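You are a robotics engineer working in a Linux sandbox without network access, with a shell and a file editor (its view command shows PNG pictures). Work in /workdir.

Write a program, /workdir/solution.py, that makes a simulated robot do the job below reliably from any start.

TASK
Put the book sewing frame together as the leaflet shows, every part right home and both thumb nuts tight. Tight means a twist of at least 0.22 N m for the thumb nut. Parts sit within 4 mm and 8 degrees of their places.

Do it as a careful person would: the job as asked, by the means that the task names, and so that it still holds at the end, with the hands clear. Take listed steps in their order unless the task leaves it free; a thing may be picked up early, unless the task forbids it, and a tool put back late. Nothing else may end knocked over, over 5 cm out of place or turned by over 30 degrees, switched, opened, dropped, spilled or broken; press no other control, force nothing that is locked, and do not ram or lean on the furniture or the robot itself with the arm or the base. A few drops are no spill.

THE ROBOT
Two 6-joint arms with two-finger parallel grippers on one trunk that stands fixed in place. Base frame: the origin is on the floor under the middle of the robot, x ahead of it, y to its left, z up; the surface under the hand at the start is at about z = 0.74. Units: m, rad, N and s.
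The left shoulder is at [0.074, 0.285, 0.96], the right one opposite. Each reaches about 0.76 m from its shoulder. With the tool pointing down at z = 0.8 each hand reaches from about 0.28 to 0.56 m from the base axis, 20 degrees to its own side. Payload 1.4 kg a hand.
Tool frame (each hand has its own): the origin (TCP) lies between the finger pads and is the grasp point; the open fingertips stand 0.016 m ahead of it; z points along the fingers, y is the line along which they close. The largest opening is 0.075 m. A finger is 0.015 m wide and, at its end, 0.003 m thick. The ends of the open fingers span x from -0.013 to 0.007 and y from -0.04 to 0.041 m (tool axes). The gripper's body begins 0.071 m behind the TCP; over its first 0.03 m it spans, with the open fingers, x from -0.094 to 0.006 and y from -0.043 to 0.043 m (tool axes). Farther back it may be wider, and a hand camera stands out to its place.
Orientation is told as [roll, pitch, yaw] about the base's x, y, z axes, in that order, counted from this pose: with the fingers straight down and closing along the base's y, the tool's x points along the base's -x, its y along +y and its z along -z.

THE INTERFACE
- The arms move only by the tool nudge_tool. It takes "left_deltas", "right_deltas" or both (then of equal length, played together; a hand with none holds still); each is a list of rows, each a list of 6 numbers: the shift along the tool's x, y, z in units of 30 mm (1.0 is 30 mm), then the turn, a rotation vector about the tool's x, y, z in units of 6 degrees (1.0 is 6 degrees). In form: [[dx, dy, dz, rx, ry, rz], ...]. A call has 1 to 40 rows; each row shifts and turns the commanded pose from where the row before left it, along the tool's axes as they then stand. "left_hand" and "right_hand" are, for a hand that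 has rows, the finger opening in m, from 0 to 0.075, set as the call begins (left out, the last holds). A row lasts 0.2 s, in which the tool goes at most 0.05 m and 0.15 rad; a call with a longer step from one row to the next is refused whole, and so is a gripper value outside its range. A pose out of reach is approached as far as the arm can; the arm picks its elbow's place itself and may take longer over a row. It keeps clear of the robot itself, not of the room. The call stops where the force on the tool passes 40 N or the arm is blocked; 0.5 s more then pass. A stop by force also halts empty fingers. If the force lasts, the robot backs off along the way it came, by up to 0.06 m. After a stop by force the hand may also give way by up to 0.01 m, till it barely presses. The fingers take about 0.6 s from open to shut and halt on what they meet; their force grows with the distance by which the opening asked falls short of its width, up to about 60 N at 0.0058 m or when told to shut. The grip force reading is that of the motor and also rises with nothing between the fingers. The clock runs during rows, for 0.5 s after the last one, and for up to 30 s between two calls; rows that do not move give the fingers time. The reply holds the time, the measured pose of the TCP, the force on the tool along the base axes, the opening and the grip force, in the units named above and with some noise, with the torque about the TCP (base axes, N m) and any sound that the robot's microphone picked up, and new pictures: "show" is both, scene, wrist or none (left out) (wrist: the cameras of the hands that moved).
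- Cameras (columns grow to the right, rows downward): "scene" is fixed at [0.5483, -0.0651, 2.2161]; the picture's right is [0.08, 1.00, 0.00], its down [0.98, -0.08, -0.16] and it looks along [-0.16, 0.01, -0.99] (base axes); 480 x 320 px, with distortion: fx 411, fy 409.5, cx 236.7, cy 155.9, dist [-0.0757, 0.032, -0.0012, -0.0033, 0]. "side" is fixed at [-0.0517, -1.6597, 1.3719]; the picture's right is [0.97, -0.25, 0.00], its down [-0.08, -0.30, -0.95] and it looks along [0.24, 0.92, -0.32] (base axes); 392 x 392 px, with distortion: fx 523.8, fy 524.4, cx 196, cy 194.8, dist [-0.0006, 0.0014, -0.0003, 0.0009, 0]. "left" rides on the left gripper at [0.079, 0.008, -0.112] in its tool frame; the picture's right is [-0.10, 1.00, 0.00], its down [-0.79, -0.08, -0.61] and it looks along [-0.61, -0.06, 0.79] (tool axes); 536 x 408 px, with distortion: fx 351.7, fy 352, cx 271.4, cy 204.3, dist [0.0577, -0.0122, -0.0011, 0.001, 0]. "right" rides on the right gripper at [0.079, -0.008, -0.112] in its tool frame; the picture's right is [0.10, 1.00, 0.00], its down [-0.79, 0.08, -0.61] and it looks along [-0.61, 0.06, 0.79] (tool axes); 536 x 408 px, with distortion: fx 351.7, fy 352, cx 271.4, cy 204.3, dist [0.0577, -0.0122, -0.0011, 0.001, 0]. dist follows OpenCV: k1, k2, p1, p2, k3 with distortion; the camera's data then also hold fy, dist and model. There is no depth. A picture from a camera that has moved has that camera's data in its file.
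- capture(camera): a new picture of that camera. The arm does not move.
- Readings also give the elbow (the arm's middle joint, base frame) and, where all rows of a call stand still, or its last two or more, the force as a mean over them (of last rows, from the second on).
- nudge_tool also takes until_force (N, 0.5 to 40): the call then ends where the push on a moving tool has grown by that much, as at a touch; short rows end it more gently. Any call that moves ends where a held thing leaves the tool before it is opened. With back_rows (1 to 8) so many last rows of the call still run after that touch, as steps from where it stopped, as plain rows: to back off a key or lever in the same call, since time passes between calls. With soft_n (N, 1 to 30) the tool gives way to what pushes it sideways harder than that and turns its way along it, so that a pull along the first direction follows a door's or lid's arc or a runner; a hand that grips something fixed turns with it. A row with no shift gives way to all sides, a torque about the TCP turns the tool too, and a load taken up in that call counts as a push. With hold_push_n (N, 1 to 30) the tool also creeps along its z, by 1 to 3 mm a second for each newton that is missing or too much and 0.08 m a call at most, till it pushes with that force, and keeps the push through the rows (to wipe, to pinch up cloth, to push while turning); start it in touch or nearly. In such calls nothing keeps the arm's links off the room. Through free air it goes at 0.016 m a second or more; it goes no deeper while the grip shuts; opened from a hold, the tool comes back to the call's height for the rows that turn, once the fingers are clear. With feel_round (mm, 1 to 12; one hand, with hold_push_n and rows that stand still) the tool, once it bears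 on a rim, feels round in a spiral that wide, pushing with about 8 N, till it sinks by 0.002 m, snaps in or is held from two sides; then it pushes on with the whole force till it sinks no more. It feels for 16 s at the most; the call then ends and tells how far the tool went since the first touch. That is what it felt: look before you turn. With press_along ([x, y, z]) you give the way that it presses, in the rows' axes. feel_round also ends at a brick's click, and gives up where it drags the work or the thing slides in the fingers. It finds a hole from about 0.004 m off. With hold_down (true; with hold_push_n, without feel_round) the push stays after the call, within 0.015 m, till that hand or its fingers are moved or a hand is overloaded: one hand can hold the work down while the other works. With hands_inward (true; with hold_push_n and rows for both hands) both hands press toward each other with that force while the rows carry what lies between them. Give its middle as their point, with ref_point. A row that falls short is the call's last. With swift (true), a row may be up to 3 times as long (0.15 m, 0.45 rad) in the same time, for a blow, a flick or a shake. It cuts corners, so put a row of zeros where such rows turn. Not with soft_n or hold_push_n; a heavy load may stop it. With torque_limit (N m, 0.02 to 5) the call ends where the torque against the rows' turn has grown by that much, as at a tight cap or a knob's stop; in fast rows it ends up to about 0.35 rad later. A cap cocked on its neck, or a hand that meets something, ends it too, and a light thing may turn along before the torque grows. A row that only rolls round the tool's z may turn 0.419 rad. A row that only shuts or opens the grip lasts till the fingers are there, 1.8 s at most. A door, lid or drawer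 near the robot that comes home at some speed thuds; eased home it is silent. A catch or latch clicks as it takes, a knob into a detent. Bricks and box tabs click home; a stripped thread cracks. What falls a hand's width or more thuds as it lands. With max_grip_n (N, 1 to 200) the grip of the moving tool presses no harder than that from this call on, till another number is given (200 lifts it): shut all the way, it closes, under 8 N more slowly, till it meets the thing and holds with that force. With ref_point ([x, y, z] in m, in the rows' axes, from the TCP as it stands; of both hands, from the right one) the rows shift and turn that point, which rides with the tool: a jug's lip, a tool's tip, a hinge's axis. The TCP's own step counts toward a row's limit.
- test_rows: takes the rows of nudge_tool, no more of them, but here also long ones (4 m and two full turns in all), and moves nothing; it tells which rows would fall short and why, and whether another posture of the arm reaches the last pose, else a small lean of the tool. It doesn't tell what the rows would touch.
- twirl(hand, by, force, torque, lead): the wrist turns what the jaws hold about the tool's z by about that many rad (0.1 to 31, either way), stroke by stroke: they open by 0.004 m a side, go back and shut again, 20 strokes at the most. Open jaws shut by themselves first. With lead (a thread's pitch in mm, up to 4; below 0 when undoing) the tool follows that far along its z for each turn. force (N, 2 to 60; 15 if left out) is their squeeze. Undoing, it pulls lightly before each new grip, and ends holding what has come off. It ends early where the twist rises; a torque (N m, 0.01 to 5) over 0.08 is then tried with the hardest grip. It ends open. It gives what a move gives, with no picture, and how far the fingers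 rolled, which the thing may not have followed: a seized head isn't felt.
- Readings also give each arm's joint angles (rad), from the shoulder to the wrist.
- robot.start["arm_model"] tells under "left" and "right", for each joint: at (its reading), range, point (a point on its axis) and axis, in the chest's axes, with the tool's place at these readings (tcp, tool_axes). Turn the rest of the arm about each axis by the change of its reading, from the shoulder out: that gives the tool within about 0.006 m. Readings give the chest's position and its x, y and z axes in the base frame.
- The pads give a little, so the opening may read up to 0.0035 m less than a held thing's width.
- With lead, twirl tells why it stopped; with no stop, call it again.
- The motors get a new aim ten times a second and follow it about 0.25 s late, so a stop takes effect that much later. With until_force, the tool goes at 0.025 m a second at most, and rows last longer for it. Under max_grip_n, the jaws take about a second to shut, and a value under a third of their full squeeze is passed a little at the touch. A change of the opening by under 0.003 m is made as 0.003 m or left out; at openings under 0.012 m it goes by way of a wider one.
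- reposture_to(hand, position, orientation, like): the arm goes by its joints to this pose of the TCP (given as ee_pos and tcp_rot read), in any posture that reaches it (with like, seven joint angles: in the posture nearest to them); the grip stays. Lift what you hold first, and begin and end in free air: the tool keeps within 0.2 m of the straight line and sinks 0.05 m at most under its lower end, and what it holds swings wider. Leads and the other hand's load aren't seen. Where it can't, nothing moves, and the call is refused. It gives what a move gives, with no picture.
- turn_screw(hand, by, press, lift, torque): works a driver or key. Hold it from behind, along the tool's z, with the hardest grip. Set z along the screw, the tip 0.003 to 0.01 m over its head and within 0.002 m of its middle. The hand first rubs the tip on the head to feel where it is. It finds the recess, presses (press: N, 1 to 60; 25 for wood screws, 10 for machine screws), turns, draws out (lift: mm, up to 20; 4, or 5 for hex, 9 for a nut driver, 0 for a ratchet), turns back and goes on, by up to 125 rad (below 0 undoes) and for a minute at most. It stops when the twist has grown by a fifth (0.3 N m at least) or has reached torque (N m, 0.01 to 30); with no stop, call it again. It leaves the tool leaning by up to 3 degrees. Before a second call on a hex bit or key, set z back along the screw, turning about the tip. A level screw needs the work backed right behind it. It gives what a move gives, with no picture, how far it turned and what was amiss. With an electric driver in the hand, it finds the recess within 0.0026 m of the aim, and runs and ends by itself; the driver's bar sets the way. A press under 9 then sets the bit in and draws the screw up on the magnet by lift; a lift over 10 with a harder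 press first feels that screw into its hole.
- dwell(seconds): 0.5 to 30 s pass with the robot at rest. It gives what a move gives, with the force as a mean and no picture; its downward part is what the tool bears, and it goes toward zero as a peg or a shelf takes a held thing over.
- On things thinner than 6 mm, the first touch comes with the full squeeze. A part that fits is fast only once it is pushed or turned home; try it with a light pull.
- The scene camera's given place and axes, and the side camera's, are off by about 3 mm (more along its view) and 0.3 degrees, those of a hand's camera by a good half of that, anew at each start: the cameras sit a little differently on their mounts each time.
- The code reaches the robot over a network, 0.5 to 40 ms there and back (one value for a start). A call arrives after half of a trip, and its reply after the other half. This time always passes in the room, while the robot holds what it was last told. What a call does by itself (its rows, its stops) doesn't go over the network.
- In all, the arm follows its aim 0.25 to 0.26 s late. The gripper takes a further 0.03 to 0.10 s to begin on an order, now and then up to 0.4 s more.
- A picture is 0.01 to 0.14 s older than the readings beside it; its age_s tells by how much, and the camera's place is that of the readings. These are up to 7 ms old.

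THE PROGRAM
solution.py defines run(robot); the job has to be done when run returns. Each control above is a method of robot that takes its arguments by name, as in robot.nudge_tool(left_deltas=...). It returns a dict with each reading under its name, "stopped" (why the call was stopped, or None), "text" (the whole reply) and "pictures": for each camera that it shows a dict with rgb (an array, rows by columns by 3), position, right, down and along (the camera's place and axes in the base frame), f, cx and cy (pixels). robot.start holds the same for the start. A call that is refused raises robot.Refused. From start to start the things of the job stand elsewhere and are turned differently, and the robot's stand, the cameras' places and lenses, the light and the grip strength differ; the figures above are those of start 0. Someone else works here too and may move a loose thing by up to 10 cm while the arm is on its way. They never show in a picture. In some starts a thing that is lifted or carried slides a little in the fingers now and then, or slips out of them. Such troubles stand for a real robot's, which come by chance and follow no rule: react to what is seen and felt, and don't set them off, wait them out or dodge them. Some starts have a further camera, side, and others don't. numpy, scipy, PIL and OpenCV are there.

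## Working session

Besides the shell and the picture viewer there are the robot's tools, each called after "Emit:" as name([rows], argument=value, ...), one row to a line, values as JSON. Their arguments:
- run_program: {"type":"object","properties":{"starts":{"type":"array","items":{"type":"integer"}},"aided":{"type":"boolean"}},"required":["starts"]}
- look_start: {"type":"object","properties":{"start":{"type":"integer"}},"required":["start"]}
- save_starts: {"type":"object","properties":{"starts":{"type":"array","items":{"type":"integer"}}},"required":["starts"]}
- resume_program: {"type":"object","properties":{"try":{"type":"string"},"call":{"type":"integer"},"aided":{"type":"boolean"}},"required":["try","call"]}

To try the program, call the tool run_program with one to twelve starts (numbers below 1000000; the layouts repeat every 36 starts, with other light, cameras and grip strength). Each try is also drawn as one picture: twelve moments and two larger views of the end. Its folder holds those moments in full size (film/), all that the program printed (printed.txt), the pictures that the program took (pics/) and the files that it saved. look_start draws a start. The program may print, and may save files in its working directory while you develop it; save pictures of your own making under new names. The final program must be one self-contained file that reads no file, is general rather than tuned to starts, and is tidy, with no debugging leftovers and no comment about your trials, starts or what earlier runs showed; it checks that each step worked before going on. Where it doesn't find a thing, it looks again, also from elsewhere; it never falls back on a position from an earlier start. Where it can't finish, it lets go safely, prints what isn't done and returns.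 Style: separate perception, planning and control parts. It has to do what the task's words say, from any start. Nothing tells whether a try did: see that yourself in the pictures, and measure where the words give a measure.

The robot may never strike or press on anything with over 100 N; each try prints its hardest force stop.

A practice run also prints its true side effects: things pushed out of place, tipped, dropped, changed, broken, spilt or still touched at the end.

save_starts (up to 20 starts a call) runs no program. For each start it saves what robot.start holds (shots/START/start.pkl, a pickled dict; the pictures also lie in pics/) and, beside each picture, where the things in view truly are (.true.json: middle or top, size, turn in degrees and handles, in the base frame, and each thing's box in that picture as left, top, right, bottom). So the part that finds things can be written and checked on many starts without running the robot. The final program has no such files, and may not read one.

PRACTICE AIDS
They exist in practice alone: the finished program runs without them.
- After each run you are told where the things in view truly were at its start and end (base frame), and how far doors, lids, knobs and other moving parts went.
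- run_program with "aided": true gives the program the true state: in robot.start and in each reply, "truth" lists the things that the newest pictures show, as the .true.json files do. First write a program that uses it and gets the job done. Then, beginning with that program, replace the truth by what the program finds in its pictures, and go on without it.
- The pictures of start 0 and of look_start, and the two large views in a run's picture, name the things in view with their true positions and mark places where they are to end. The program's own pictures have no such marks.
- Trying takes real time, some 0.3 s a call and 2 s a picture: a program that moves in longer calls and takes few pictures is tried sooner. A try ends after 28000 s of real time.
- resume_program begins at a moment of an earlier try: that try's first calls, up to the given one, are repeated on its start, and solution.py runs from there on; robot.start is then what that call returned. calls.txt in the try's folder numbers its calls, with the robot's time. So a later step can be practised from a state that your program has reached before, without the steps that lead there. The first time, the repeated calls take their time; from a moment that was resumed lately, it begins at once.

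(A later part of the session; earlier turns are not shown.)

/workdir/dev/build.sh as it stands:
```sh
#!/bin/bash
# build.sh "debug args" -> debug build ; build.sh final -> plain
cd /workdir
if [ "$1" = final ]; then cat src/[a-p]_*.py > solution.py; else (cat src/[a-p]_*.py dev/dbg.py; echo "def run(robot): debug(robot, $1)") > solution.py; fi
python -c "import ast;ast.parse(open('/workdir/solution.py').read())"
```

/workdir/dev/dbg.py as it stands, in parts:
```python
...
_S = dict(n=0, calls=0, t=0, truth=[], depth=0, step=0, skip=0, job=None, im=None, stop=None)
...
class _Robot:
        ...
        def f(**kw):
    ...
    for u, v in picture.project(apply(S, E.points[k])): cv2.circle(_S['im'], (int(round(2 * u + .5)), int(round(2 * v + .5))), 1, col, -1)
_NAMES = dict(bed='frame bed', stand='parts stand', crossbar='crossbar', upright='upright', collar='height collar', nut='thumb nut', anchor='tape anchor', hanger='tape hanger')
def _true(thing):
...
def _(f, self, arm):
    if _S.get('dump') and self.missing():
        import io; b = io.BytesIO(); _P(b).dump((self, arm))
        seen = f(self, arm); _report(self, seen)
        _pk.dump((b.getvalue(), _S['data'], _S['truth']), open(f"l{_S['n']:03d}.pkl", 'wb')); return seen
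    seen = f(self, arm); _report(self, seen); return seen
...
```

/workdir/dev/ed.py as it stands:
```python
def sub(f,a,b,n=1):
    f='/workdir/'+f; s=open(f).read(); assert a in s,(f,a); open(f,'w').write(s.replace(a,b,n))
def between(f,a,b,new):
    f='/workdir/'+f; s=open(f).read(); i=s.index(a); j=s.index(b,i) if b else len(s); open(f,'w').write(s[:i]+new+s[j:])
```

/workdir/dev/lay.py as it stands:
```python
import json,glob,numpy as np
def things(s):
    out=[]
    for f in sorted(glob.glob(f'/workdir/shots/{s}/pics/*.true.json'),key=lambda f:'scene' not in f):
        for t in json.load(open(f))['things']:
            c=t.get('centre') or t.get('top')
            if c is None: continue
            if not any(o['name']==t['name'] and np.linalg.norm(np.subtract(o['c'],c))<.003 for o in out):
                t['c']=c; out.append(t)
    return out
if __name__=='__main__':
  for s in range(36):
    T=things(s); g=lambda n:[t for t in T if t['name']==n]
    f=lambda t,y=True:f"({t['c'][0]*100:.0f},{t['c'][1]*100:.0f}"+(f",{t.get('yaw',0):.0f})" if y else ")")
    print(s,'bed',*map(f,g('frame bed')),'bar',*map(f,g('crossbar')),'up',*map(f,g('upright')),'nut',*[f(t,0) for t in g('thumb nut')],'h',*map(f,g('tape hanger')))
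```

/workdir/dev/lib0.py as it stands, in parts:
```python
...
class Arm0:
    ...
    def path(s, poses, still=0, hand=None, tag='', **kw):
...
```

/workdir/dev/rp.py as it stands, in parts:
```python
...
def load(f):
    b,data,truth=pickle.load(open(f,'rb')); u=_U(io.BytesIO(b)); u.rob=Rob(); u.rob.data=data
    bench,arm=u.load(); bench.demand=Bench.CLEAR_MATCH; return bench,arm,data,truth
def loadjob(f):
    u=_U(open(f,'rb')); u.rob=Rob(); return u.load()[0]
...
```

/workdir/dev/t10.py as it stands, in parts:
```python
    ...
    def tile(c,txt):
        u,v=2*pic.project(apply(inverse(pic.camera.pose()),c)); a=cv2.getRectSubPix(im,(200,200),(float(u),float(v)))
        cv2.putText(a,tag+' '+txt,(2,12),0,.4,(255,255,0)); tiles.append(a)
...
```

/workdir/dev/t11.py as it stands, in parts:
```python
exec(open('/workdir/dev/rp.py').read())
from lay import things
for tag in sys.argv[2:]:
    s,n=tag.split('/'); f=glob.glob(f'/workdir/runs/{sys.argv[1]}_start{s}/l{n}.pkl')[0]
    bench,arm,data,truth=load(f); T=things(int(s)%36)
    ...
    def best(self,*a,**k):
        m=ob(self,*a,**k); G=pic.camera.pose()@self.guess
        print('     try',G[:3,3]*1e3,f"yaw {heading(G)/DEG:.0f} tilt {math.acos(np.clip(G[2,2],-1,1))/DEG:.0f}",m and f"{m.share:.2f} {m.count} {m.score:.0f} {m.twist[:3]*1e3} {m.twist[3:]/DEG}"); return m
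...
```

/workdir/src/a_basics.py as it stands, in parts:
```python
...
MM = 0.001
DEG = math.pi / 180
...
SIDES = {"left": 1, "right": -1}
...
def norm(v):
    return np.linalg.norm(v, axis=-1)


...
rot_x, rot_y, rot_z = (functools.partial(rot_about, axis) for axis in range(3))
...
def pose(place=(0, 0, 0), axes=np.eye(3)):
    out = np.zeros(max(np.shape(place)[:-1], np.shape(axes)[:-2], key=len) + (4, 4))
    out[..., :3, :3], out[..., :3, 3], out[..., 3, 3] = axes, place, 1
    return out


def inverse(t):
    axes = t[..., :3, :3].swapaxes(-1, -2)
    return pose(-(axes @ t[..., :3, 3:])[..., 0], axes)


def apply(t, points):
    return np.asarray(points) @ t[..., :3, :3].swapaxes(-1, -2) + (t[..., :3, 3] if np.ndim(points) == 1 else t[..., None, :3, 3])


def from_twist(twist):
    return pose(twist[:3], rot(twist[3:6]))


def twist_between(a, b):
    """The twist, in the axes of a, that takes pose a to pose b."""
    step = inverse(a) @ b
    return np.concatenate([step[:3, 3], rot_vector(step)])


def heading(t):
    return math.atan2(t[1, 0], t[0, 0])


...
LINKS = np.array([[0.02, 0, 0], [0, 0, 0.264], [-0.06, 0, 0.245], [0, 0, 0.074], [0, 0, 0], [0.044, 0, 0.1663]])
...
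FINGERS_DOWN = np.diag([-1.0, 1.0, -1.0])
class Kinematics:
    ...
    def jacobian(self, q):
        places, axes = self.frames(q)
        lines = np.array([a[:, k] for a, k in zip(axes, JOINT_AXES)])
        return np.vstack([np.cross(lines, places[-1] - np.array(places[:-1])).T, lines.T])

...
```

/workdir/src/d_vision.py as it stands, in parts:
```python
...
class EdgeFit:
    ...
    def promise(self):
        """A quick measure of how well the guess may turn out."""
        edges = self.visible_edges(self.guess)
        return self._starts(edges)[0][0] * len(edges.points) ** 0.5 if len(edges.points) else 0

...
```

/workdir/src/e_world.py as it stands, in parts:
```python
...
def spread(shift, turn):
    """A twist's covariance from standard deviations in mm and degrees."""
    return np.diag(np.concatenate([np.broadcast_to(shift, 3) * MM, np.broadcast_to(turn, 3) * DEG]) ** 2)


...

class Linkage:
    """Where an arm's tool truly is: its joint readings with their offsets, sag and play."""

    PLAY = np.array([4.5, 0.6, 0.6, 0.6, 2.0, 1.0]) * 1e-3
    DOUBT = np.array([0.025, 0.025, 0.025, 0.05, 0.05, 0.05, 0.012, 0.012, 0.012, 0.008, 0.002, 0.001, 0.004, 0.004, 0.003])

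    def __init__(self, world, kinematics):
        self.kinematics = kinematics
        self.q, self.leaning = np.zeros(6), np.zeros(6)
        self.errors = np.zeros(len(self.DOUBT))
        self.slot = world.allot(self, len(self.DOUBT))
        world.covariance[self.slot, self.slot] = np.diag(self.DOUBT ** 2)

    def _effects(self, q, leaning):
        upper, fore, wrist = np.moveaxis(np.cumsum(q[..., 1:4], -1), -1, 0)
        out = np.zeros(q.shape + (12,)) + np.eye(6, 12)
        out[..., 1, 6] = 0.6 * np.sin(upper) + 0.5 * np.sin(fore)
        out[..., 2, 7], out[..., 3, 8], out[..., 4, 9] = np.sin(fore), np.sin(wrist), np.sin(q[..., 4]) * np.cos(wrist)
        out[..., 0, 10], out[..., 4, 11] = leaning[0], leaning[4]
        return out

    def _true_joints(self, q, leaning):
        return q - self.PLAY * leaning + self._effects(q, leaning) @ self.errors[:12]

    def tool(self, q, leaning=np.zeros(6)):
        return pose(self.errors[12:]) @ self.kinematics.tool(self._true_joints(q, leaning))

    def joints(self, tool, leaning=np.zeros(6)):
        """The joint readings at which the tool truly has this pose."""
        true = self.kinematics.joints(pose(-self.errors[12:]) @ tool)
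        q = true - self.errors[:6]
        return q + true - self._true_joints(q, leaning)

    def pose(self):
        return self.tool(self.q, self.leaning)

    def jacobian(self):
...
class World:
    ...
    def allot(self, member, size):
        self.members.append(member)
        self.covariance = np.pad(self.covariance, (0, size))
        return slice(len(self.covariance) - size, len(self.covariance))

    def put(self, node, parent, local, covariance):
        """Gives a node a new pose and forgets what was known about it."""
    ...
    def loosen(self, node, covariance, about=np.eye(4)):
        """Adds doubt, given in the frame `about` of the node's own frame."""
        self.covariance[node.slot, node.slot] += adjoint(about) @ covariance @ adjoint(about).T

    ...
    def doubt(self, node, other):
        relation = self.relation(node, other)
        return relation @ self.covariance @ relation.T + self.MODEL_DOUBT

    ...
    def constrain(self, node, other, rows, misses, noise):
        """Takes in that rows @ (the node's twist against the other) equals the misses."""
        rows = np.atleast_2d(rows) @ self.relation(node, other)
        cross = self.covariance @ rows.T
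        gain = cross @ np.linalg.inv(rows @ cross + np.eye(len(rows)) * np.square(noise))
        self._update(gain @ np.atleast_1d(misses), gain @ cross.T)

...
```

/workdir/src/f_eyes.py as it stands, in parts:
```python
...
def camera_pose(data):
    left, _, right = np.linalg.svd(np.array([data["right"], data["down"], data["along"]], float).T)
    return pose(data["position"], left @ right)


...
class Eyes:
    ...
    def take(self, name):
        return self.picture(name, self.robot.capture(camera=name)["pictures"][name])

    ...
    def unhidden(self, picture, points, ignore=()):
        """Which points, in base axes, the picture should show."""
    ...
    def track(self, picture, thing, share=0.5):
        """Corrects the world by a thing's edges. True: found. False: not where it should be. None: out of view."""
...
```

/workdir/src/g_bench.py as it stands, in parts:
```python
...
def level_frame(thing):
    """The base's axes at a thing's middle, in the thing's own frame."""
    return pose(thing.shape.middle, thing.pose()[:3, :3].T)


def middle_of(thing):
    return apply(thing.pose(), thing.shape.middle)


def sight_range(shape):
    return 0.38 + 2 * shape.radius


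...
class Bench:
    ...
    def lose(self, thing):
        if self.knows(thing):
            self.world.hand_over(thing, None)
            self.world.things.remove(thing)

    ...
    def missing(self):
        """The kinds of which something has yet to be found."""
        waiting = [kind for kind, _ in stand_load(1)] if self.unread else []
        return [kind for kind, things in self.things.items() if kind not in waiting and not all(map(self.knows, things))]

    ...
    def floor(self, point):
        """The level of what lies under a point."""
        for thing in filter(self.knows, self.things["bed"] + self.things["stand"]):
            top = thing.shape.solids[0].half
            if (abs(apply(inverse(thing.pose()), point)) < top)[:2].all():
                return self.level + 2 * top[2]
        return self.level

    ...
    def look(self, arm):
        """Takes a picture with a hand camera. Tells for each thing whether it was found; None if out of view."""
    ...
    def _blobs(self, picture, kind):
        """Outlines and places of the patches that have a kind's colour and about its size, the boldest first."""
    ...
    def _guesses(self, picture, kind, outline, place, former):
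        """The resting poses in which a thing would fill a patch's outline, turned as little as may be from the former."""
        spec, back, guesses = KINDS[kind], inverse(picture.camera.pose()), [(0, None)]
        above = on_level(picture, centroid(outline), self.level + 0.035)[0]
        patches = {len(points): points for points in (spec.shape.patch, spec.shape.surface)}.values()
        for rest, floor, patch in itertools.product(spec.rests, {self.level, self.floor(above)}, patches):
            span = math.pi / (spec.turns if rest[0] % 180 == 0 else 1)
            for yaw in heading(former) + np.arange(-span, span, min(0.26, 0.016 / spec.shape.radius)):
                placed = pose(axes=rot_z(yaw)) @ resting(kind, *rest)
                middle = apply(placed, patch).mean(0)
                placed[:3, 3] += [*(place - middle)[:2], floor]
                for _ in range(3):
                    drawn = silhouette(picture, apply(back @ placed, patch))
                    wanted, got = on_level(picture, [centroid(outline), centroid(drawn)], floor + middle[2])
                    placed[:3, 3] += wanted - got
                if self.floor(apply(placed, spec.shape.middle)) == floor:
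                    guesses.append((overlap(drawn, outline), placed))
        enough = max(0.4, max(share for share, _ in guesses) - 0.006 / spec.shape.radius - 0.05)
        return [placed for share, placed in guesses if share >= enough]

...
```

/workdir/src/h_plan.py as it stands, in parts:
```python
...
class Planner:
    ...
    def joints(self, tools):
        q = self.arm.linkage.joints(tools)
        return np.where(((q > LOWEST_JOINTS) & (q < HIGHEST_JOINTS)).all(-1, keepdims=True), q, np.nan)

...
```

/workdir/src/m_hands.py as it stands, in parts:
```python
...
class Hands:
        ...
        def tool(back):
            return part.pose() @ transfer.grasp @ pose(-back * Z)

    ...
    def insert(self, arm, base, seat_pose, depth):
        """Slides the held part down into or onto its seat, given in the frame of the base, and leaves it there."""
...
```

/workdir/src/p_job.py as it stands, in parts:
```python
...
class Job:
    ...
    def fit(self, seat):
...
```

```bash
cd /workdir && cat > /tmp/q.py <<'EOF'
exec(open('/workdir/dev/rp.py').read())
bench,arm,data,truth=load('/workdir/runs/027_start16/l012.pkl')
for t in bench.things['hanger']: bench.lose(t); t.local=np.eye(4)
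bench._discover=lambda *a:[]
bench.look(arm); pic=bench.eyes.take(arm.side)
o,p=bench._blobs(pic,'hanger')[0]; th=bench.things['hanger'][0]
print(o.min(0),o.max(0))
for g in bench._guesses(pic,'hanger',o,p,np.eye(4)):
    if abs(g[2,2])>.9:
        bench.world.put(th,None,g,0); bench.world.loosen(th,spread((2.6,2.6,0),(0,0,11)),level_frame(th)); f=bench.eyes.fit(pic,th); m=f.best()
        print(g[:3,3]*1e3,round(heading(g)/DEG),round(bench.eyes.unhidden(pic,apply(g,th.shape.surface),(th,)).mean(),2),round(f.promise(),1),round(m.share,2),m.count)
EOF
python /tmp/q.py
```

```text
[309. 299.] [329. 321.]
[ 398.7 -242.8  824. ] -90 0.47 3.9 0.71 42
[ 398.7 -242.8  824. ] -75 0.48 3.9 0.73 41
[ 398.7 -242.8  824. ] -60 0.48 3.5 0.7 39
[ 398.7 -242.8  824. ] -45 0.48 3.1 0.7 39
[ 398.7 -242.8  824. ] -30 0.48 3.0 0.59 51
[ 398.7 -242.8  824. ] -16 0.48 3.1 0.69 43
[ 398.7 -242.8  824. ] -1 0.47 3.5 0.71 40
[ 398.7 -242.8  824. ] 14 0.47 3.8 0.73 42
[ 398.7 -242.8  824. ] 29 0.48 3.9 0.73 41
[ 398.7 -242.8  824. ] 44 0.48 3.8 0.76 39
[ 398.7 -242.8  824. ] 59 0.48 3.9 0.72 42
[ 398.7 -242.8  824. ] 74 0.48 3.9 0.7 43
[ 398.7 -242.8  824. ] 89 0.48 3.9 0.72 41
```

```bash
cd /workdir && cat > /tmp/e.py <<'EOF'
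from ed import *
sub('src/g_bench.py','if self.floor(apply(placed, spec.shape.middle)) == floor:','if floor in (self.level, self.floor(apply(placed, spec.shape.middle))):')
EOF
PYTHONPATH=dev python /tmp/e.py; python /tmp/q.py | grep -v 824
```

```text
[309. 299.] [329. 321.]Traceback (most recent call last):
  File "/tmp/q.py", line 11, in <module>
    print(g[:3,3]*1e3,round(heading(g)/DEG),round(bench.eyes.unhidden(pic,apply(g,th.shape.surface),(th,)).mean(),2),round(f.promise(),1),round(m.share,2),m.count)
                                                                                                                                                ^^^^^^^
AttributeError: 'NoneType' object has no attribute 'share'
```

```bash
cd /workdir && sed -i 's/round(m.share,2),m.count/m and (round(m.share,2),m.count)/' /tmp/q.py && python /tmp/q.py | grep -v 824 | awk 'NR%2' | cut -c1-100
```

```text
[309. 299.] [329. 321.]
[ 420.9 -254.2  796. ] -75 0.03 1.2 None
[ 420.9 -254.2  796. ] -45 0.04 1.4 None
[ 420.9 -254.2  796. ] -16 0.03 1.0 None
[ 420.9 -254.2  796. ] 14 0.01 0.7 None
[ 420.9 -254.2  796. ] 44 0.01 0 None
[ 420.9 -254.2  796. ] 74 0.02 0.7 None
```

```bash
cd /workdir && sed -i 's|- 0.006 / spec.shape.radius - 0.05)|- 0.012 / spec.shape.radius - 0.02)|' src/g_bench.py && python /tmp/q.py | grep -v "824\|796" | cut -c1-100;  python dev/t10.py
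```

```text
[309. 299.] [329. 321.]
[ 387.5 -237.1  740. ] -90 0.89 4.8 (np.float64(0.7), 85)
[ 387.5 -237.1  740. ] -75 0.84 4.0 (np.float64(0.65), 71)
[ 387.5 -237.1  740. ] -60 0.83 3.8 (np.float64(0.61), 71)
[ 387.5 -237.1  740. ] -45 0.84 3.5 (np.float64(0.58), 72)
[ 387.5 -237.1  740. ] -30 0.83 3.1 (np.float64(0.59), 63)
[ 387.5 -237.1  740. ] -16 0.9 3.8 (np.float64(0.61), 82)
[ 387.5 -237.1  740. ] -1 0.91 4.4 (np.float64(0.68), 83)
[ 387.5 -237.1  740. ] 14 0.96 4.8 (np.float64(0.71), 85)
[ 387.5 -237.1  740. ] 29 0.96 4.9 (np.float64(0.71), 86)
[ 387.5 -237.1  740. ] 44 0.96 5.2 (np.float64(0.71), 86)
[ 387.5 -237.1  740. ] 59 0.96 5.3 (np.float64(0.72), 86)
[ 387.5 -237.1  740. ] 74 0.9 5.1 (np.float64(0.71), 87)
[ 387.5 -237.1  740. ] 89 0.89 4.8 (np.float64(0.7), 86)
0/005 hanger MISSED d 0.26
0/008 nut MISSED d 0.41
0/011 hanger POOR d 0.27 vis 1.0 e 4.4 tilt 79/80 dy -2
16/005 hanger POOR d 0.42 vis 1.0 e 2.7 tilt 79/79 dy -6
16/009 hanger MISSED d 0.35
16/012 hanger MISSED d 0.32
25/012 hanger POOR d 0.27 vis 1.0 e 10.0 tilt 81/79 dy -3
8/004 hanger POOR d 0.42 vis 1.0 e 1.0 tilt 78/79 dy 5
8/013 hanger MISSED d 0.29
{('hanger', 'ok'): 8, 'maxt': 5.6, ('hanger', 'MISSED'): 4, ('nut', 'ok'): 8, ('nut', 'MISSED'): 1, ('hanger', 'POOR'): 4}
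```

```bash
cd /workdir && cat > dev/c3.py <<'EOF'
# camera poses against truth from dumped looks -> dev/c3.pkl
exec(open('/workdir/dev/rp.py').read())
from lay import things
NAMES = dict(bed='frame bed', stand='parts stand', crossbar='crossbar', upright='upright', collar='height collar', nut='thumb nut', anchor='tape anchor', hanger='tape hanger')
out=pickle.load(open('/workdir/dev/c3.pkl','rb')) if os.path.exists('/workdir/dev/c3.pkl') else {}
for d in sorted(glob.glob(f'/workdir/runs/{sys.argv[1]}')):
    s=int(d.split('start')[1]); T=things(s%36); job=loadjob(d+'/s02.pkl'); B=job.bench; W=B.world; B._discover=lambda *a:[]
    rob=B.eyes.robot
    off=(middle_of(B.bed)-next(t['c'] for t in T if t['name']=='frame bed'))*[1,1,0]
    for th in list(W.things):
        if th.name in('hanger','nut'): B.lose(th)
        elif th.parent is None: W.put(th,None,pose(-off)@th.local,spread((4,4,0),(0,0,1)))
    for th in W.things:
        c=[t for t in T if t['name']==NAMES[th.name]]; t=min(c,key=lambda t:norm(middle_of(th)-t['c']),default=None)
        if t and norm(middle_of(th)-t['c'])<.015:
            R=th.pose()[:3,:3]; W.constrain(th,None,np.hstack([R[:2],np.zeros((2,3))]),(t['c']-middle_of(th))[:2],.3*MM)
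            dy=(t['yaw']-heading(th.pose())/DEG+45)%90-45
            if th.name!='collar': W.constrain(th,None,np.eye(6)[5],dy*DEG,.3*DEG)
    looks=[]
    for f in sorted(glob.glob(d+'/l*.pkl')):
        b,arm,data,_=load(f)
        if not b.missing() and not b.unread: break
        looks.append((f,arm.side,arm.q,arm.linkage.leaning,arm.opening,data))
    for side in SIDES: W.put(B.eyes.cameras[side],B.arms[side].hand,B.eyes.cameras[side].local,0)
    loc={}
    for it in range(2):
      for f,side,q,lean,op,data in looks:
        arm=B.arms[side]; arm.linkage.q,arm.linkage.leaning,arm.opening=q,lean,op; rob.data=data
        W.put(arm.hand,None,loc.get(f,pose(-off)@arm.linkage.pose()),spread(5,1))
        pic=B.eyes.take(side); eye=pic.camera.pose()[:3,3]
        for th in sorted(W.things,key=lambda t:-t.shape.radius):
            if norm(middle_of(th)-eye)<sight_range(th.shape) and th.name in('bed','stand','crossbar'): B.eyes.track(pic,th)
        loc[f]=arm.hand.pose()
        out[f]=dict(run=d,side=side,q=q,lean=lean,cam=pic.camera.pose(),cov=W.doubt(pic.camera,None),mount=pic.camera.local,given=inverse(arm.kinematics.tool(q))@camera_pose(data))
pickle.dump(out,open('/workdir/dev/c3.pkl','wb')); print(len(out))
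EOF
python dev/c3.py '027_start*'
cat > dev/c4.py <<'EOF'
exec(open('/workdir/dev/rp.py').read())
from scipy.optimize import least_squares
D=[d for d in pickle.load(open('/workdir/dev/c3.pkl','rb')).values() if np.sqrt(np.trace(d['cov'][:3,:3]))<.006]
arms=sorted({(d['run'],d['side']) for d in D}); print(len(D),len(arms))
print('mount est - given',np.round([twist_between(d['given'],d['mount'])*1e3 for d in {(d['run'],d['side']):d for d in D}.values()],1).T)
G=dict(s1a=0,s1b=0,s1c=0,s2a=0,s2b=0,s3=0,s4=0,bx=0,by=0,bz=0,l0=0,l1=0,l2=0,l2x=0,l3=0,mx=0,my=0,mz=0,rx=0,p0=0,p1=0,p2=0,p3=0,p4=0,p5=0,s5=0)
def model(d,g,a):
    q=d['q']; u,f,w=np.cumsum(q[1:4]); sg=SIDES[d['side']]
    R=Kinematics([0,0,0]).tool(q)
    t=q+a[:6]-(Linkage.PLAY+np.array([g[f'p{k}'] for k in range(6)]))*d['lean']+np.array([0,g['s1a']*np.sin(u)+g['s1b']*np.sin(f-.25)+g['s1c']*np.sin(w),g['s2a']*np.sin(f-.25)+g['s2b']*np.sin(w),g['s3']*np.sin(w),g['s4']*np.sin(q[4])*np.cos(w),g['s5']*R[2,1]])
    L=LINKS.copy(); LINKS[0,0]+=g['l0'];LINKS[1,2]+=g['l1'];LINKS[2,2]+=g['l2'];LINKS[2,0]+=g['l2x'];LINKS[3,2]+=g['l3']
    T=Kinematics([.06+g['bx'],sg*(.3+g['by']),.96+g['bz']]+a[12:15]).tool(t); LINKS[:]=L
    return T@pose([g['mx'],sg*g['my'],g['mz']])@d['given']@from_twist(a[6:12]+[0,0,0,g['rx'],0,0])
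PA=np.array([.02,.02,.02,.04,.04,.04]+[.0018]*3+[.003]*3+[1e-5]*3)
def fit(names,PA=PA,slop=spread(.5,.15),show=False):
    Ws=[np.linalg.inv(np.linalg.cholesky(d['cov']+slop)) for d in D]; n=len(names); idx=[arms.index((d['run'],d['side'])) for d in D]
    def one(i,gv,a): return Ws[i]@twist_between(D[i]['cam'],model(D[i],{**G,**dict(zip(names,gv))},a))
    x=np.zeros(n+15*len(arms)); pr=np.r_[[.05]*n,np.tile(PA,len(arms))]
    for it in range(3):
        J=np.zeros((6*len(D),len(x))); r=np.zeros(6*len(D))
        for i in range(len(D)):
            cols=np.r_[:n,n+15*idx[i]:n+15*idx[i]+15]; v=x[cols]; r0=one(i,v[:n],v[n:]); r[6*i:6*i+6]=r0
            for k,c in enumerate(cols): v2=v.copy(); v2[k]+=1e-6; J[6*i:6*i+6,c]=(one(i,v2[:n],v2[n:])-r0)/1e-6
        H=J.T@J+np.diag(pr**-2.); dx=-np.linalg.solve(H,J.T@r+x/pr**2); x+=dx
    r=r+J@dx; sd=np.sqrt(np.diag(np.linalg.inv(H)))
    print(f"chi {r@r:.0f}+{((x/pr)**2).sum():.0f} /{len(r)} ev {r@r+((x/pr)**2).sum()+np.linalg.slogdet(H*pr*pr[:,None])[1]:.0f}",*[f"{k}={v*1e3:.1f}({s*1e3:.1f})" for k,v,s in zip(names,x,sd)])
    if show: A=x[n:].reshape(-1,15)*1e3; print(' mean',A.mean(0),'\n sd  ',A.std(0))
if __name__=='__main__':
    fit([],show=True)
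    B=['s1a','s1b','s2a','s3','s4']
    fit(B,show=True); fit(B+['bx','bz'],show=True); fit(B+['mx','mz']); fit(B+['l0','l1','l2','l2x','l3']); fit(B+['s1c','s2b','s5']); fit(list(G),show=True)
    fit(B,np.r_[PA[:12],[.003]*3],show=True)
EOF
python dev/c4.py
```

```text
53
51 12
mount est - given [[-0.4  1.5  0.4  0.3 -0.2  0.3  1.1  2.2  1.7  0.5 -0.4  0.6]
 [ 0.2 -0.9  0.9  1.7 -1.2 -0.2  2.2  2.3  0.5 -1.  -0.1  0. ]
 [ 1.7 -0.1 -1.7 -1.3 -1.3 -0.7 -1.   0.5 -0.5  3.4 -1.1 -0.1]
 [-3.8  2.5 -0.6 -0.8  1.1  0.2 -0.4 -3.   1.6 -3.8  1.6  0. ]
 [ 0.4  1.2  0.8  3.  -1.4 -0.3 -0.   1.2  3.2 -0.9  1.7  0.3]
 [ 0.8  0.9  1.1 -0.8  0.9  1.9  0.4  2.6  1.8  0.3  2.1 -0.5]]
chi 1482+190 /306 ev 2188
 mean [ 7.7  9.6 -9.4  7.5  6.5 -3.  -0.2  0.7 -1.5 -1.2  0.7  0.6  0.  -0.   0. ] 
 sd   [11.4 22.7 32.2 51.3 13.4 44.6  1.6  2.6  2.9  3.4  1.   1.2  0.   0.   0. ]
chi 1441+175 /306 ev 2161 s1a=7.2(1.2) s1b=6.2(5.4) s2a=-14.1(5.5) s3=-2.5(2.7) s4=-7.5(2.8)
 mean [ 7.7 -0.7  4.8  8.2  5.7 -3.1 -0.2  0.6 -1.2 -0.1  0.4  0.4  0.  -0.   0. ] 
 sd   [11.3 22.5 31.4 50.3 13.8 44.6  1.6  2.6  2.8  3.3  0.9  0.9  0.   0.   0. ]
chi 1370+182 /306 ev 2115 s1a=11.5(1.4) s1b=-4.7(5.6) s2a=0.0(6.3) s3=-2.9(2.7) s4=-5.3(2.8) bx=2.9(0.4) bz=1.0(0.9)
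 mean [ 8.1  1.3  5.9  1.2  5.5 -2.8 -0.1  0.6 -1.7 -0.5  0.   0.1  0.  -0.   0. ] 
 sd   [12.4 21.7 30.5 50.2 14.3 43.7  1.5  2.7  3.   3.4  0.9  0.9  0.   0.   0. ]
chi 1435+166 /306 ev 2162 s1a=6.2(1.3) s1b=6.1(5.4) s2a=-9.1(5.7) s3=-5.7(2.8) s4=-10.5(2.9) mx=0.1(0.6) mz=-3.1(0.8)
chi 1411+161 /306 ev 2157 s1a=7.7(1.9) s1b=0.5(6.6) s2a=13.4(10.4) s3=-3.3(3.3) s4=-5.7(2.8) l0=-0.3(1.3) l1=1.9(0.4) l2=1.8(1.0) l2x=-1.2(2.3) l3=-2.5(1.0)
chi 1379+175 /306 ev 2111 s1a=8.8(1.3) s1b=6.3(5.6) s2a=-24.2(5.8) s3=-38.9(5.4) s4=-5.6(2.8) s1c=-16.7(4.1) s2b=42.7(6.2) s5=-15.2(19.6)
chi 1117+170 /306 ev 1996 s1a=14.9(2.3) s1b=5.8(6.9) s1c=-22.0(7.9) s2a=-3.7(11.3) s2b=56.9(12.4) s3=-44.5(6.7) s4=4.2(5.1) bx=4.8(0.5) by=1.0(0.4) bz=-1.9(2.6) l0=-5.7(1.6) l1=3.4(0.6) l2=-1.0(1.1) l2x=-4.0(2.4) l3=8.3(2.5) mx=-1.0(0.6) my=-0.8(0.6) mz=-7.5(1.2) rx=2.7(1.5) p0=-3.0(0.4) p1=2.1(0.6) p2=-1.3(0.6) p3=1.4(0.7) p4=-5.6(0.9) p5=-0.2(0.5) s5=-16.5(19.9)
 mean [ 7.  -1.   0.2  0.8  5.5 -3.8  0.2 -0.  -0.   0.   0.1 -0.   0.  -0.  -0. ] 
 sd   [13.9 20.2 32.3 52.8 15.2 43.4  1.2  2.4  3.   3.1  1.2  1.3  0.   0.   0. ]
chi 454+186 /306 ev 1243 s1a=12.2(1.4) s1b=-2.8(5.7) s2a=4.2(6.1) s3=2.9(3.0) s4=-10.5(2.9)
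 mean [ 3.9 -0.5 -1.1  1.3  4.7 -6.7  0.2  0.5 -0.9  0.3  0.2  0.1  1.   0.2  0.5] 
 sd   [ 2.8  8.3 11.5 45.7 14.6 47.3  1.2  1.2  1.3  2.1  1.   0.8  8.5  2.5  2.5]
```

```bash
cd /workdir && cat > /tmp/q.py <<'EOF'
__name__='x'
src=open('/workdir/dev/c4.py').read().replace("print(' mean',A.mean(0),'\\n sd  ',A.std(0))","print(A)").replace("print('mount est","0 and print('mount est")
exec(src)
B=['s1a','s1b','s2a','s3','s4']
fit(B,np.r_[PA[:12],[.01]*3],show=True)
EOF
python /tmp/q.py; grep -h "bed True" runs/027_start*/log.txt | awk '{print $1,$(NF-7),$(NF-6),$(NF-5),$NF}' | tr '\n' ';'
```

```text
51 12
chi 421+88 /306 ev 1186 s1a=12.0(1.5) s1b=-4.0(5.8) s2a=5.7(6.6) s3=3.2(3.0) s4=-11.1(3.0)
[[   6.5    9.1   -7.7  -49.9   -5.1    5.2   -1.7   -0.1    0.2   -0.4   -0.2    0.6  -12.    -1.     2.7]
 [  -1.2    0.3  -18.7  -21.5  -10.7  -64.5    0.4   -0.6   -0.6    3.1    1.7    0.7   -7.9    1.2   -1.8]
 [  -3.   -10.6    2.5   63.2  -10.1  -33.2    0.1    2.7   -3.1    1.2   -1.1   -1.1   16.9    0.8   -5.7]
 [  -4.6   -0.8   -0.6  -77.4   -2.5 -104.     2.     0.3   -0.6   -0.1    1.8   -0.2  -18.2    4.3    4.4]
 [   2.1    0.1   -9.4   24.   -10.2   53.1   -0.8   -1.8   -2.5    1.7   -0.1    0.6    5.2   -4.5   -0.5]
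 [   4.6   -5.6   12.4  -20.3    0.6   -0.3   -0.2    0.1    0.1    1.1   -0.9   -0.6   -1.5   -0.3    3. ]
 [   2.3    6.5   -0.5   20.2  -10.8   29.3   -0.3    0.1    0.5   -0.3    0.2    0.4    4.9   -2.5    5. ]
 [   7.1    6.7   15.2   -9.7   17.2   20.3    3.8    1.4   -1.1   -3.2    0.1   -1.4    5.3   -2.8    7.4]
 [   1.5   15.5  -24.4   70.7    9.4   17.6   -0.5    1.     0.2    3.2    1.5    1.5   10.     3.    -3.8]
 [   3.9   -2.4   -7.4  -51.8   12.2   54.4    0.2    0.9    1.2   -2.3   -1.1   -0.6  -12.7   -1.9   -1.4]
 [   2.7   -4.     7.6    9.2   24.   -77.2   -0.6    0.7   -2.7    0.9    1.9    1.1    6.3    5.5    0.3]
 [  14.   -10.4   10.5   49.2   38.     8.6    1.4   -0.1   -0.7   -0.    -0.3   -0.8   14.7    1.    -1.3]]
p3 [-3.1 -0.6 0. -86/-86.0;p4 [4.2 0.4 0. -86/-86.0;p5 9.3 -1. 0. -87/-86.0;p6 5.7 -2.6 0. -87/-86.0;p7 5.3 -2.4 0. -87/-86.0;p8 7.3 -1.2 0. -87/-86.0;p9 [11.1 -2.7 0. -86/-86.0;p10 [11.1 -2.4 0. -86/-86.0;p3 [16.4 -8.1 0. -83/-83.0;p4 4.4 -4.7 0. -83/-83.0;p5 [-1.2 -2.7 0. -83/-83.0;p6 [-3.3 -3.6 0. -83/-83.0;p7 [-1.5 -4. 0. -83/-83.0;p8 0.7 -2.1 0. -83/-83.0;p9 1.6 -3.8 0. -83/-83.0;p10 1.8 -3.1 0. -83/-83.0;p12 0. -1.9 0. -83/-83.0;p13 [-2.7 -2.9 0. -83/-83.0;p14 [-2.3 -3.9 0. -83/-83.0;p3 [12.3 0.8 0. -63/-63.0;p4 [5.6 4.8 0. -63/-63.0;p5 [6. 6.8 0. -63/-63.0;p6 [4.5 7.1 0. -63/-63.0;p7 [3.9 6.3 0. -63/-63.0;p8 [4.1 5.8 0. -63/-63.0;p9 [3.9 6. 0. -63/-63.0;p10 [4.4 4.3 0. -63/-63.0;p12 [3.7 4.3 0. -63/-63.0;p13 [3.3 4.4 0. -63/-63.0;p14 [3.3 4.4 0. -63/-63.0;p15 [3.3 4.4 0. -63/-63.0;p3 3.1 -15.5 0. -89/-90.0;p4 0.8 -8.2 0. -90/-90.0;p5 1.2 -2.4 0. -90/-90.0;p6 [-1.8 -4.1 0. -90/-90.0;p7 [-0.4 -4.8 0. -90/-90.0;p8 1.5 -3.3 0. -89/-90.0;p9 0.1 -3.2 0. -90/-90.0;p10 0.7 -4. 0. -90/-90.0;p11 4.3 -1.2 0. -90/-90.0;p12 4.2 -1.2 0.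 -90/-90.0;p3 17. -10.2 0. -90/90.0;p4 0.1 -9.7 0. 90/90.0;p5 0.4 -5. 0. 90/90.0;p6 3.5 -1.3 0. 90/90.0;p7 7.2 -1.3 0. 90/90.0;p8 8.3 -0.7 0. 90/90.0;p9 7.7 -0.2 0. 90/90.0;p10 [7.5 0.3 0. 90/90.0;p11 [6.6 0. 0. 90/90.0;p3 4.1 -5.6 0. 86/86.0;p4 0.1 -6.3 0. 86/86.0;p5 3.1 -6. 0. 86/86.0;p6 [-0. -3.7 0. 86/86.0;p7 [-2.8 -5. 0. 86/86.0;p8 [-3.5 -4.7 0. 86/86.0;p9 [-4.3 -4.5 0. 86/86.0;p10 [-3.4 -4.9 0. 86/86.0;p12 [-2.1 -5.1 0. 86/86.0;
```

```bash
cd /workdir && python - <<'EOF'
import sys; sys.path.insert(0,'dev')
from ed import *
sub('dev/c4.py',"+a[12:15]).tool(t)","+a[12:15]-JN@a[:6]).tool(t)")
sub('dev/c4.py',"def model(","def nominal(r,z,tilt=0):\n    K=Kinematics([0,0,0]); q=K.joints(pose([r,0,z],rot_y(-tilt)@FINGERS_DOWN)); return K.jacobian(q)[:3]\nJN=nominal(.35,-.1)\ndef model(")
sub('dev/c4.py',"print('mount est","0 and print('mount est")
sub('dev/c4.py',"PA=np.array([.02,.02,.02,.04,.04,.04]+[.0018]*3+[.003]*3+[1e-5]*3)","PA=np.array([.008,.012,.015,.05,.025,.05]+[.0018]*3+[.003]*3+[.003]*3)")
EOF
cat > /tmp/q.py <<'EOF'
__name__='x'
exec(open('/workdir/dev/c4.py').read())
B=['s1a','s2a','s3','s4','bx','bz']
for r,z,t in ((.25,-.1,0),(.35,-.1,0),(.45,-.1,0),(.35,0,0),(.35,-.2,0),(.35,-.1,.15)):
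    JN=nominal(r,z,t); print(r,z,t,end=' '); fit(B)
JN=nominal(.35,-.1)
fit(B,show=True); fit(B,np.r_[PA[:12],[.001]*3]); fit(B+['p0','p1','p2','p3','p4','p5']); fit(B+['s1b','s1c','s2b','s5']); fit(list(G),show=True)
EOF
python /tmp/q.py
```

```text
51 12
0.25 -0.1 0 chi 425+74 /306 ev 1069 s1a=11.4(1.4) s2a=4.6(5.6) s3=3.5(3.0) s4=-11.1(2.9) bx=1.3(2.0) bz=1.6(1.4)
0.35 -0.1 0 chi 425+74 /306 ev 1068 s1a=11.4(1.4) s2a=4.4(5.6) s3=3.4(3.0) s4=-11.2(2.9) bx=1.2(1.9) bz=1.9(1.4)
0.45 -0.1 0 chi 426+75 /306 ev 1070 s1a=11.5(1.3) s2a=4.2(5.6) s3=3.2(3.0) s4=-11.3(2.9) bx=1.1(1.7) bz=2.1(1.5)
0.35 0 0 chi 425+74 /306 ev 1069 s1a=11.5(1.4) s2a=4.3(5.6) s3=3.4(3.0) s4=-11.2(2.9) bx=0.8(1.7) bz=1.9(1.5)
0.35 -0.2 0 chi 425+75 /306 ev 1071 s1a=11.4(1.4) s2a=4.8(5.5) s3=3.2(3.0) s4=-11.2(2.9) bx=1.6(2.1) bz=1.9(1.3)
0.35 -0.1 0.15 chi 426+75 /306 ev 1070 s1a=11.5(1.4) s2a=4.4(5.6) s3=3.6(3.0) s4=-11.0(2.9) bx=1.3(1.9) bz=1.8(1.6)
chi 425+74 /306 ev 1068 s1a=11.4(1.4) s2a=4.4(5.6) s3=3.4(3.0) s4=-11.2(2.9) bx=1.2(1.9) bz=1.9(1.4)
 mean [ 2.1 -2.6 -0.8  0.1  4.1 -8.5  0.4  0.4 -0.8  0.3  0.3  0.1  0.   0.1  0. ] 
 sd   [ 4.1  6.6  9.6 47.9 14.9 48.8  1.3  1.   1.4  1.8  1.   0.9  1.   1.3  1.2]
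chi 438+83 /306 ev 1039 s1a=12.0(1.3) s2a=4.7(5.5) s3=4.3(2.8) s4=-10.9(2.9) bx=1.6(1.6) bz=1.9(1.1)
chi 323+76 /306 ev 1023 s1a=18.8(1.8) s2a=11.0(5.7) s3=4.6(3.3) s4=6.9(4.4) bx=3.5(1.9) bz=3.8(1.5) p0=-3.0(0.4) p1=2.5(0.6) p2=-0.7(0.5) p3=-0.0(0.8) p4=-5.0(0.9) p5=-0.7(0.5)
chi 396+65 /306 ev 1048 s1a=13.4(1.5) s2a=-5.7(6.0) s3=-22.5(5.6) s4=-10.1(2.9) bx=-1.0(1.9) bz=1.2(1.7) s1b=0.4(4.1) s1c=-23.8(4.5) s2b=40.1(6.6) s5=3.2(19.8)
chi 282+60 /306 ev 1058 s1a=18.0(2.4) s1b=4.1(5.4) s1c=-29.5(8.8) s2a=0.4(12.5) s2b=58.4(14.0) s3=-34.8(7.5) s4=3.3(5.2) bx=3.3(3.0) by=0.7(0.9) bz=1.4(3.3) l0=-3.2(1.8) l1=0.1(0.6) l2=-2.0(1.2) l2x=-5.0(2.8) l3=5.2(2.8) mx=-0.6(0.6) my=-0.7(0.6) mz=-2.7(1.4) rx=2.2(1.5) p0=-3.4(0.4) p1=2.0(0.6) p2=-1.4(0.6) p3=0.5(0.8) p4=-4.9(0.9) p5=-0.5(0.5) s5=-5.4(20.0)
 mean [ 1.2  0.  -0.3 -3.7  4.2 -9.4  0.6 -0.  -0.   0.   0.3 -0.1  0.  -0.   0. ] 
 sd   [ 4.2  5.   8.5 47.  15.7 48.1  0.6  0.8  1.1  1.7  0.9  0.7  1.1  0.7  1.5]
```

```bash
cd /workdir && cat > /tmp/e.py <<'EOF'
from ed import *
between('src/e_world.py','class Linkage:','    def tool(self, q, leaning','''class Linkage:
    """Where an arm's tool truly is. Its errors are six offsets of the joints' readings, four amounts of sag, three of
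    play beyond the usual, and a shift that mostly makes up for the offsets in the middle of the work space."""

    PLAY = np.array([3.5, 1.2, 0.6, 0.6, 1.0, 1.0]) * 1e-3
    USUAL = np.array([0, 0, 0, 0, 0, 0, 15, 6, 4, -5, 0, 0, 0, 2, 0, 2.5]) * 1e-3
    DOUBT = np.array([8, 11, 15, 55, 28, 55, 7, 9, 9, 9, 2, 1.2, 2, 2, 2, 2]) * 1e-3
    MIDDLE = np.array([0, 0.4, 1.85, 0.9, 0, 0])

    def __init__(self, world, kinematics):
        self.kinematics = kinematics
        self.q, self.leaning, self.errors = np.zeros(6), np.zeros(6), self.USUAL
        self.slot = world.allot(self, len(self.DOUBT))
        causes = np.diag(self.DOUBT)
        causes[-3:, :6] = -kinematics.jacobian(self.MIDDLE)[:3] * self.DOUBT[:6]
        world.covariance[self.slot, self.slot] = causes @ causes.T

    def _effects(self, q, leaning):
        upper, fore, wrist = np.moveaxis(np.cumsum(q[..., 1:4], -1), -1, 0)
        out = np.zeros(q.shape + (13,)) + np.eye(6, 13)
        out[..., 1, 6] = 0.85 * np.sin(upper) + 0.25 * np.sin(fore)
        out[..., 2, 7], out[..., 3, 8], out[..., 4, 9] = np.sin(fore), np.sin(wrist), np.sin(q[..., 4]) * np.cos(wrist)
        out[..., 0, 10], out[..., 1, 11], out[..., 4, 12] = leaning[[0, 1, 4]]
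        return out

    def _true_joints(self, q, leaning):
        return q - self.PLAY * leaning + self._effects(q, leaning) @ self.errors[:-3]

''')
sub('src/e_world.py','self.errors[12:]','self.errors[-3:]',2)
sub('dev/dbg.py',"if _S.get('dump') and self.missing():","if _S.get('dump'):")
EOF
PYTHONPATH=dev python /tmp/e.py; dev/build.sh "tries=3"; df -h /workdir | tail -1; ls -la runs/027_start0/l004.pkl
```

```text
/dev/vda        252G  2.0G   80G   3% /
-rw-r--r-- 1 agent agent 917521 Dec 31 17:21 runs/027_start0/l004.pkl
```

Emit:
run_program(starts=[3,6], aided=true)

```text
start 3: the program ran to its end; ended at 526 s after 394 calls; force stops 0; side effects: frame upright is still touched; picture: runs/028_start3/film.png
truly, at the start (base frame, m): frame bed middle [0.477, 0.168, 0.753], turned -85.0 degrees; tape anchor middle [0.378, 0.5, 0.773], turned -102.0 degrees; tape hanger middle [0.64, 0.486, 0.747], turned -30.0 degrees; tape anchor middle [0.366, 0.442, 0.773], turned -102.0 degrees; tape hanger middle [0.274, 0.385, 0.747], turned 6.0 degrees; tape anchor middle [0.445, -0.201, 0.773], turned -107.0 degrees; tape hanger middle [0.337, -0.099, 0.747], turned 7.0 degrees; tape anchor middle [0.462, -0.144, 0.773], turned -107.0 degrees; tape hanger middle [0.454, -0.042, 0.747], turned -24.0 degrees; upright middle [0.465, 0.545, 0.84], turned -102.0 degrees; height collar middle [0.394, 0.56, 0.778], turned -102.0 degrees; upright middle [0.498, -0.283, 0.84], turned -107.0 degrees; height collar middle [0.428, -0.261, 0.778], turned -107.0 degrees; crossbar middle [0.32, 0.143, 0.748], turned 84.0 degrees; thumb nut middle [0.249, 0.198, 0.749], turned 119.0 degrees; thumb nut middle [0.26, -0.252, 0.749], turned -23.0 degrees
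truly, at the end (base frame, m): frame bed middle [0.477, 0.168, 0.753], turned -85.0 degrees; tape anchor middle [0.43, 0.246, 0.771], turned -85.0 degrees; tape hanger middle [0.277, 0.599, 0.747], turned 57.0 degrees; tape anchor middle [0.434, 0.192, 0.771], turned -85.0 degrees; tape hanger middle [0.274, 0.385, 0.747], turned 6.0 degrees; tape anchor middle [0.444, 0.084, 0.771], turned -85.0 degrees; tape hanger middle [0.337, -0.099, 0.747], turned 7.0 degrees; tape anchor middle [0.44, 0.139, 0.771], turned -85.0 degrees; tape hanger middle [0.351, -0.256, 0.747], turned -164.0 degrees; upright middle [0.417, 0.289, 0.856], turned -74.0 degrees; height collar middle [0.394, 0.56, 0.778], turned -102.0 degrees; upright middle [0.498, -0.282, 0.84], turned -107.0 degrees; height collar middle [0.428, -0.261, 0.778], turned -107.0 degrees; crossbar middle [0.32, 0.143, 0.748], turned 84.0 degrees; thumb nut middle [0.249, 0.198, 0.749], turned 119.0 degrees; thumb nut middle [0.26, -0.252, 0.749], turned -23.0 degrees

start 6: the program ran to its end; ended at 599 s after 449 calls; force stops 0; side effects: frame upright is still touched; picture: runs/028_start6/film.png
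truly, at the start (base frame, m): frame bed middle [0.611, 0.065, 0.753], turned -90.0 degrees; tape anchor middle [0.46, 0.337, 0.773], turned -92.0 degrees; tape hanger middle [0.532, 0.541, 0.747], turned -68.0 degrees; tape anchor middle [0.458, 0.277, 0.773], turned -92.0 degrees; tape hanger middle [0.613, 0.338, 0.747], turned -137.0 degrees; tape anchor middle [0.404, -0.257, 0.773], turned -70.0 degrees; tape hanger middle [0.331, -0.079, 0.747], turned 50.0 degrees; tape anchor middle [0.383, -0.2, 0.773], turned -70.0 degrees; tape hanger middle [0.588, -0.238, 0.747], turned -107.0 degrees; upright middle [0.537, 0.397, 0.84], turned -92.0 degrees; height collar middle [0.464, 0.399, 0.778], turned -92.0 degrees; upright middle [0.495, -0.29, 0.84], turned -70.0 degrees; height collar middle [0.427, -0.315, 0.778], turned -70.0 degrees; crossbar middle [0.383, 0.152, 0.748], turned 97.0 degrees; thumb nut middle [0.681, 0.32, 0.749], turned 2.0 degrees; thumb nut middle [0.42, -0.09, 0.749], turned -73.0 degrees
truly, at the end (base frame, m): frame bed middle [0.442, 0.072, 0.753], turned -85.0 degrees; tape anchor middle [0.395, 0.15, 0.771], turned -86.0 degrees; tape hanger middle [0.532, 0.541, 0.747], turned -68.0 degrees; tape anchor middle [0.4, 0.096, 0.771], turned -85.0 degrees; tape hanger middle [0.409, 0.615, 0.747], turned -98.0 degrees; tape anchor middle [0.408, -0.013, 0.771], turned -85.0 degrees; tape hanger middle [0.379, -0.371, 0.747], turned 61.0 degrees; tape anchor middle [0.404, 0.041, 0.771], turned -85.0 degrees; tape hanger middle [0.372, -0.438, 0.747], turned -43.0 degrees; upright middle [0.431, 0.192, 0.94], turned -83.0 degrees; height collar middle [0.464, 0.399, 0.778], turned -92.0 degrees; upright middle [0.495, -0.29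, 0.84], turned -70.0 degrees; height collar middle [0.427, -0.315, 0.778], turned -70.0 degrees; crossbar middle [0.389, 0.411, 0.748], turned -98.0 degrees; thumb nut middle [0.681, 0.32, 0.749], turned 2.0 degrees; thumb nut middle [0.346, -0.289, 0.749], turned -1.0 degrees
```

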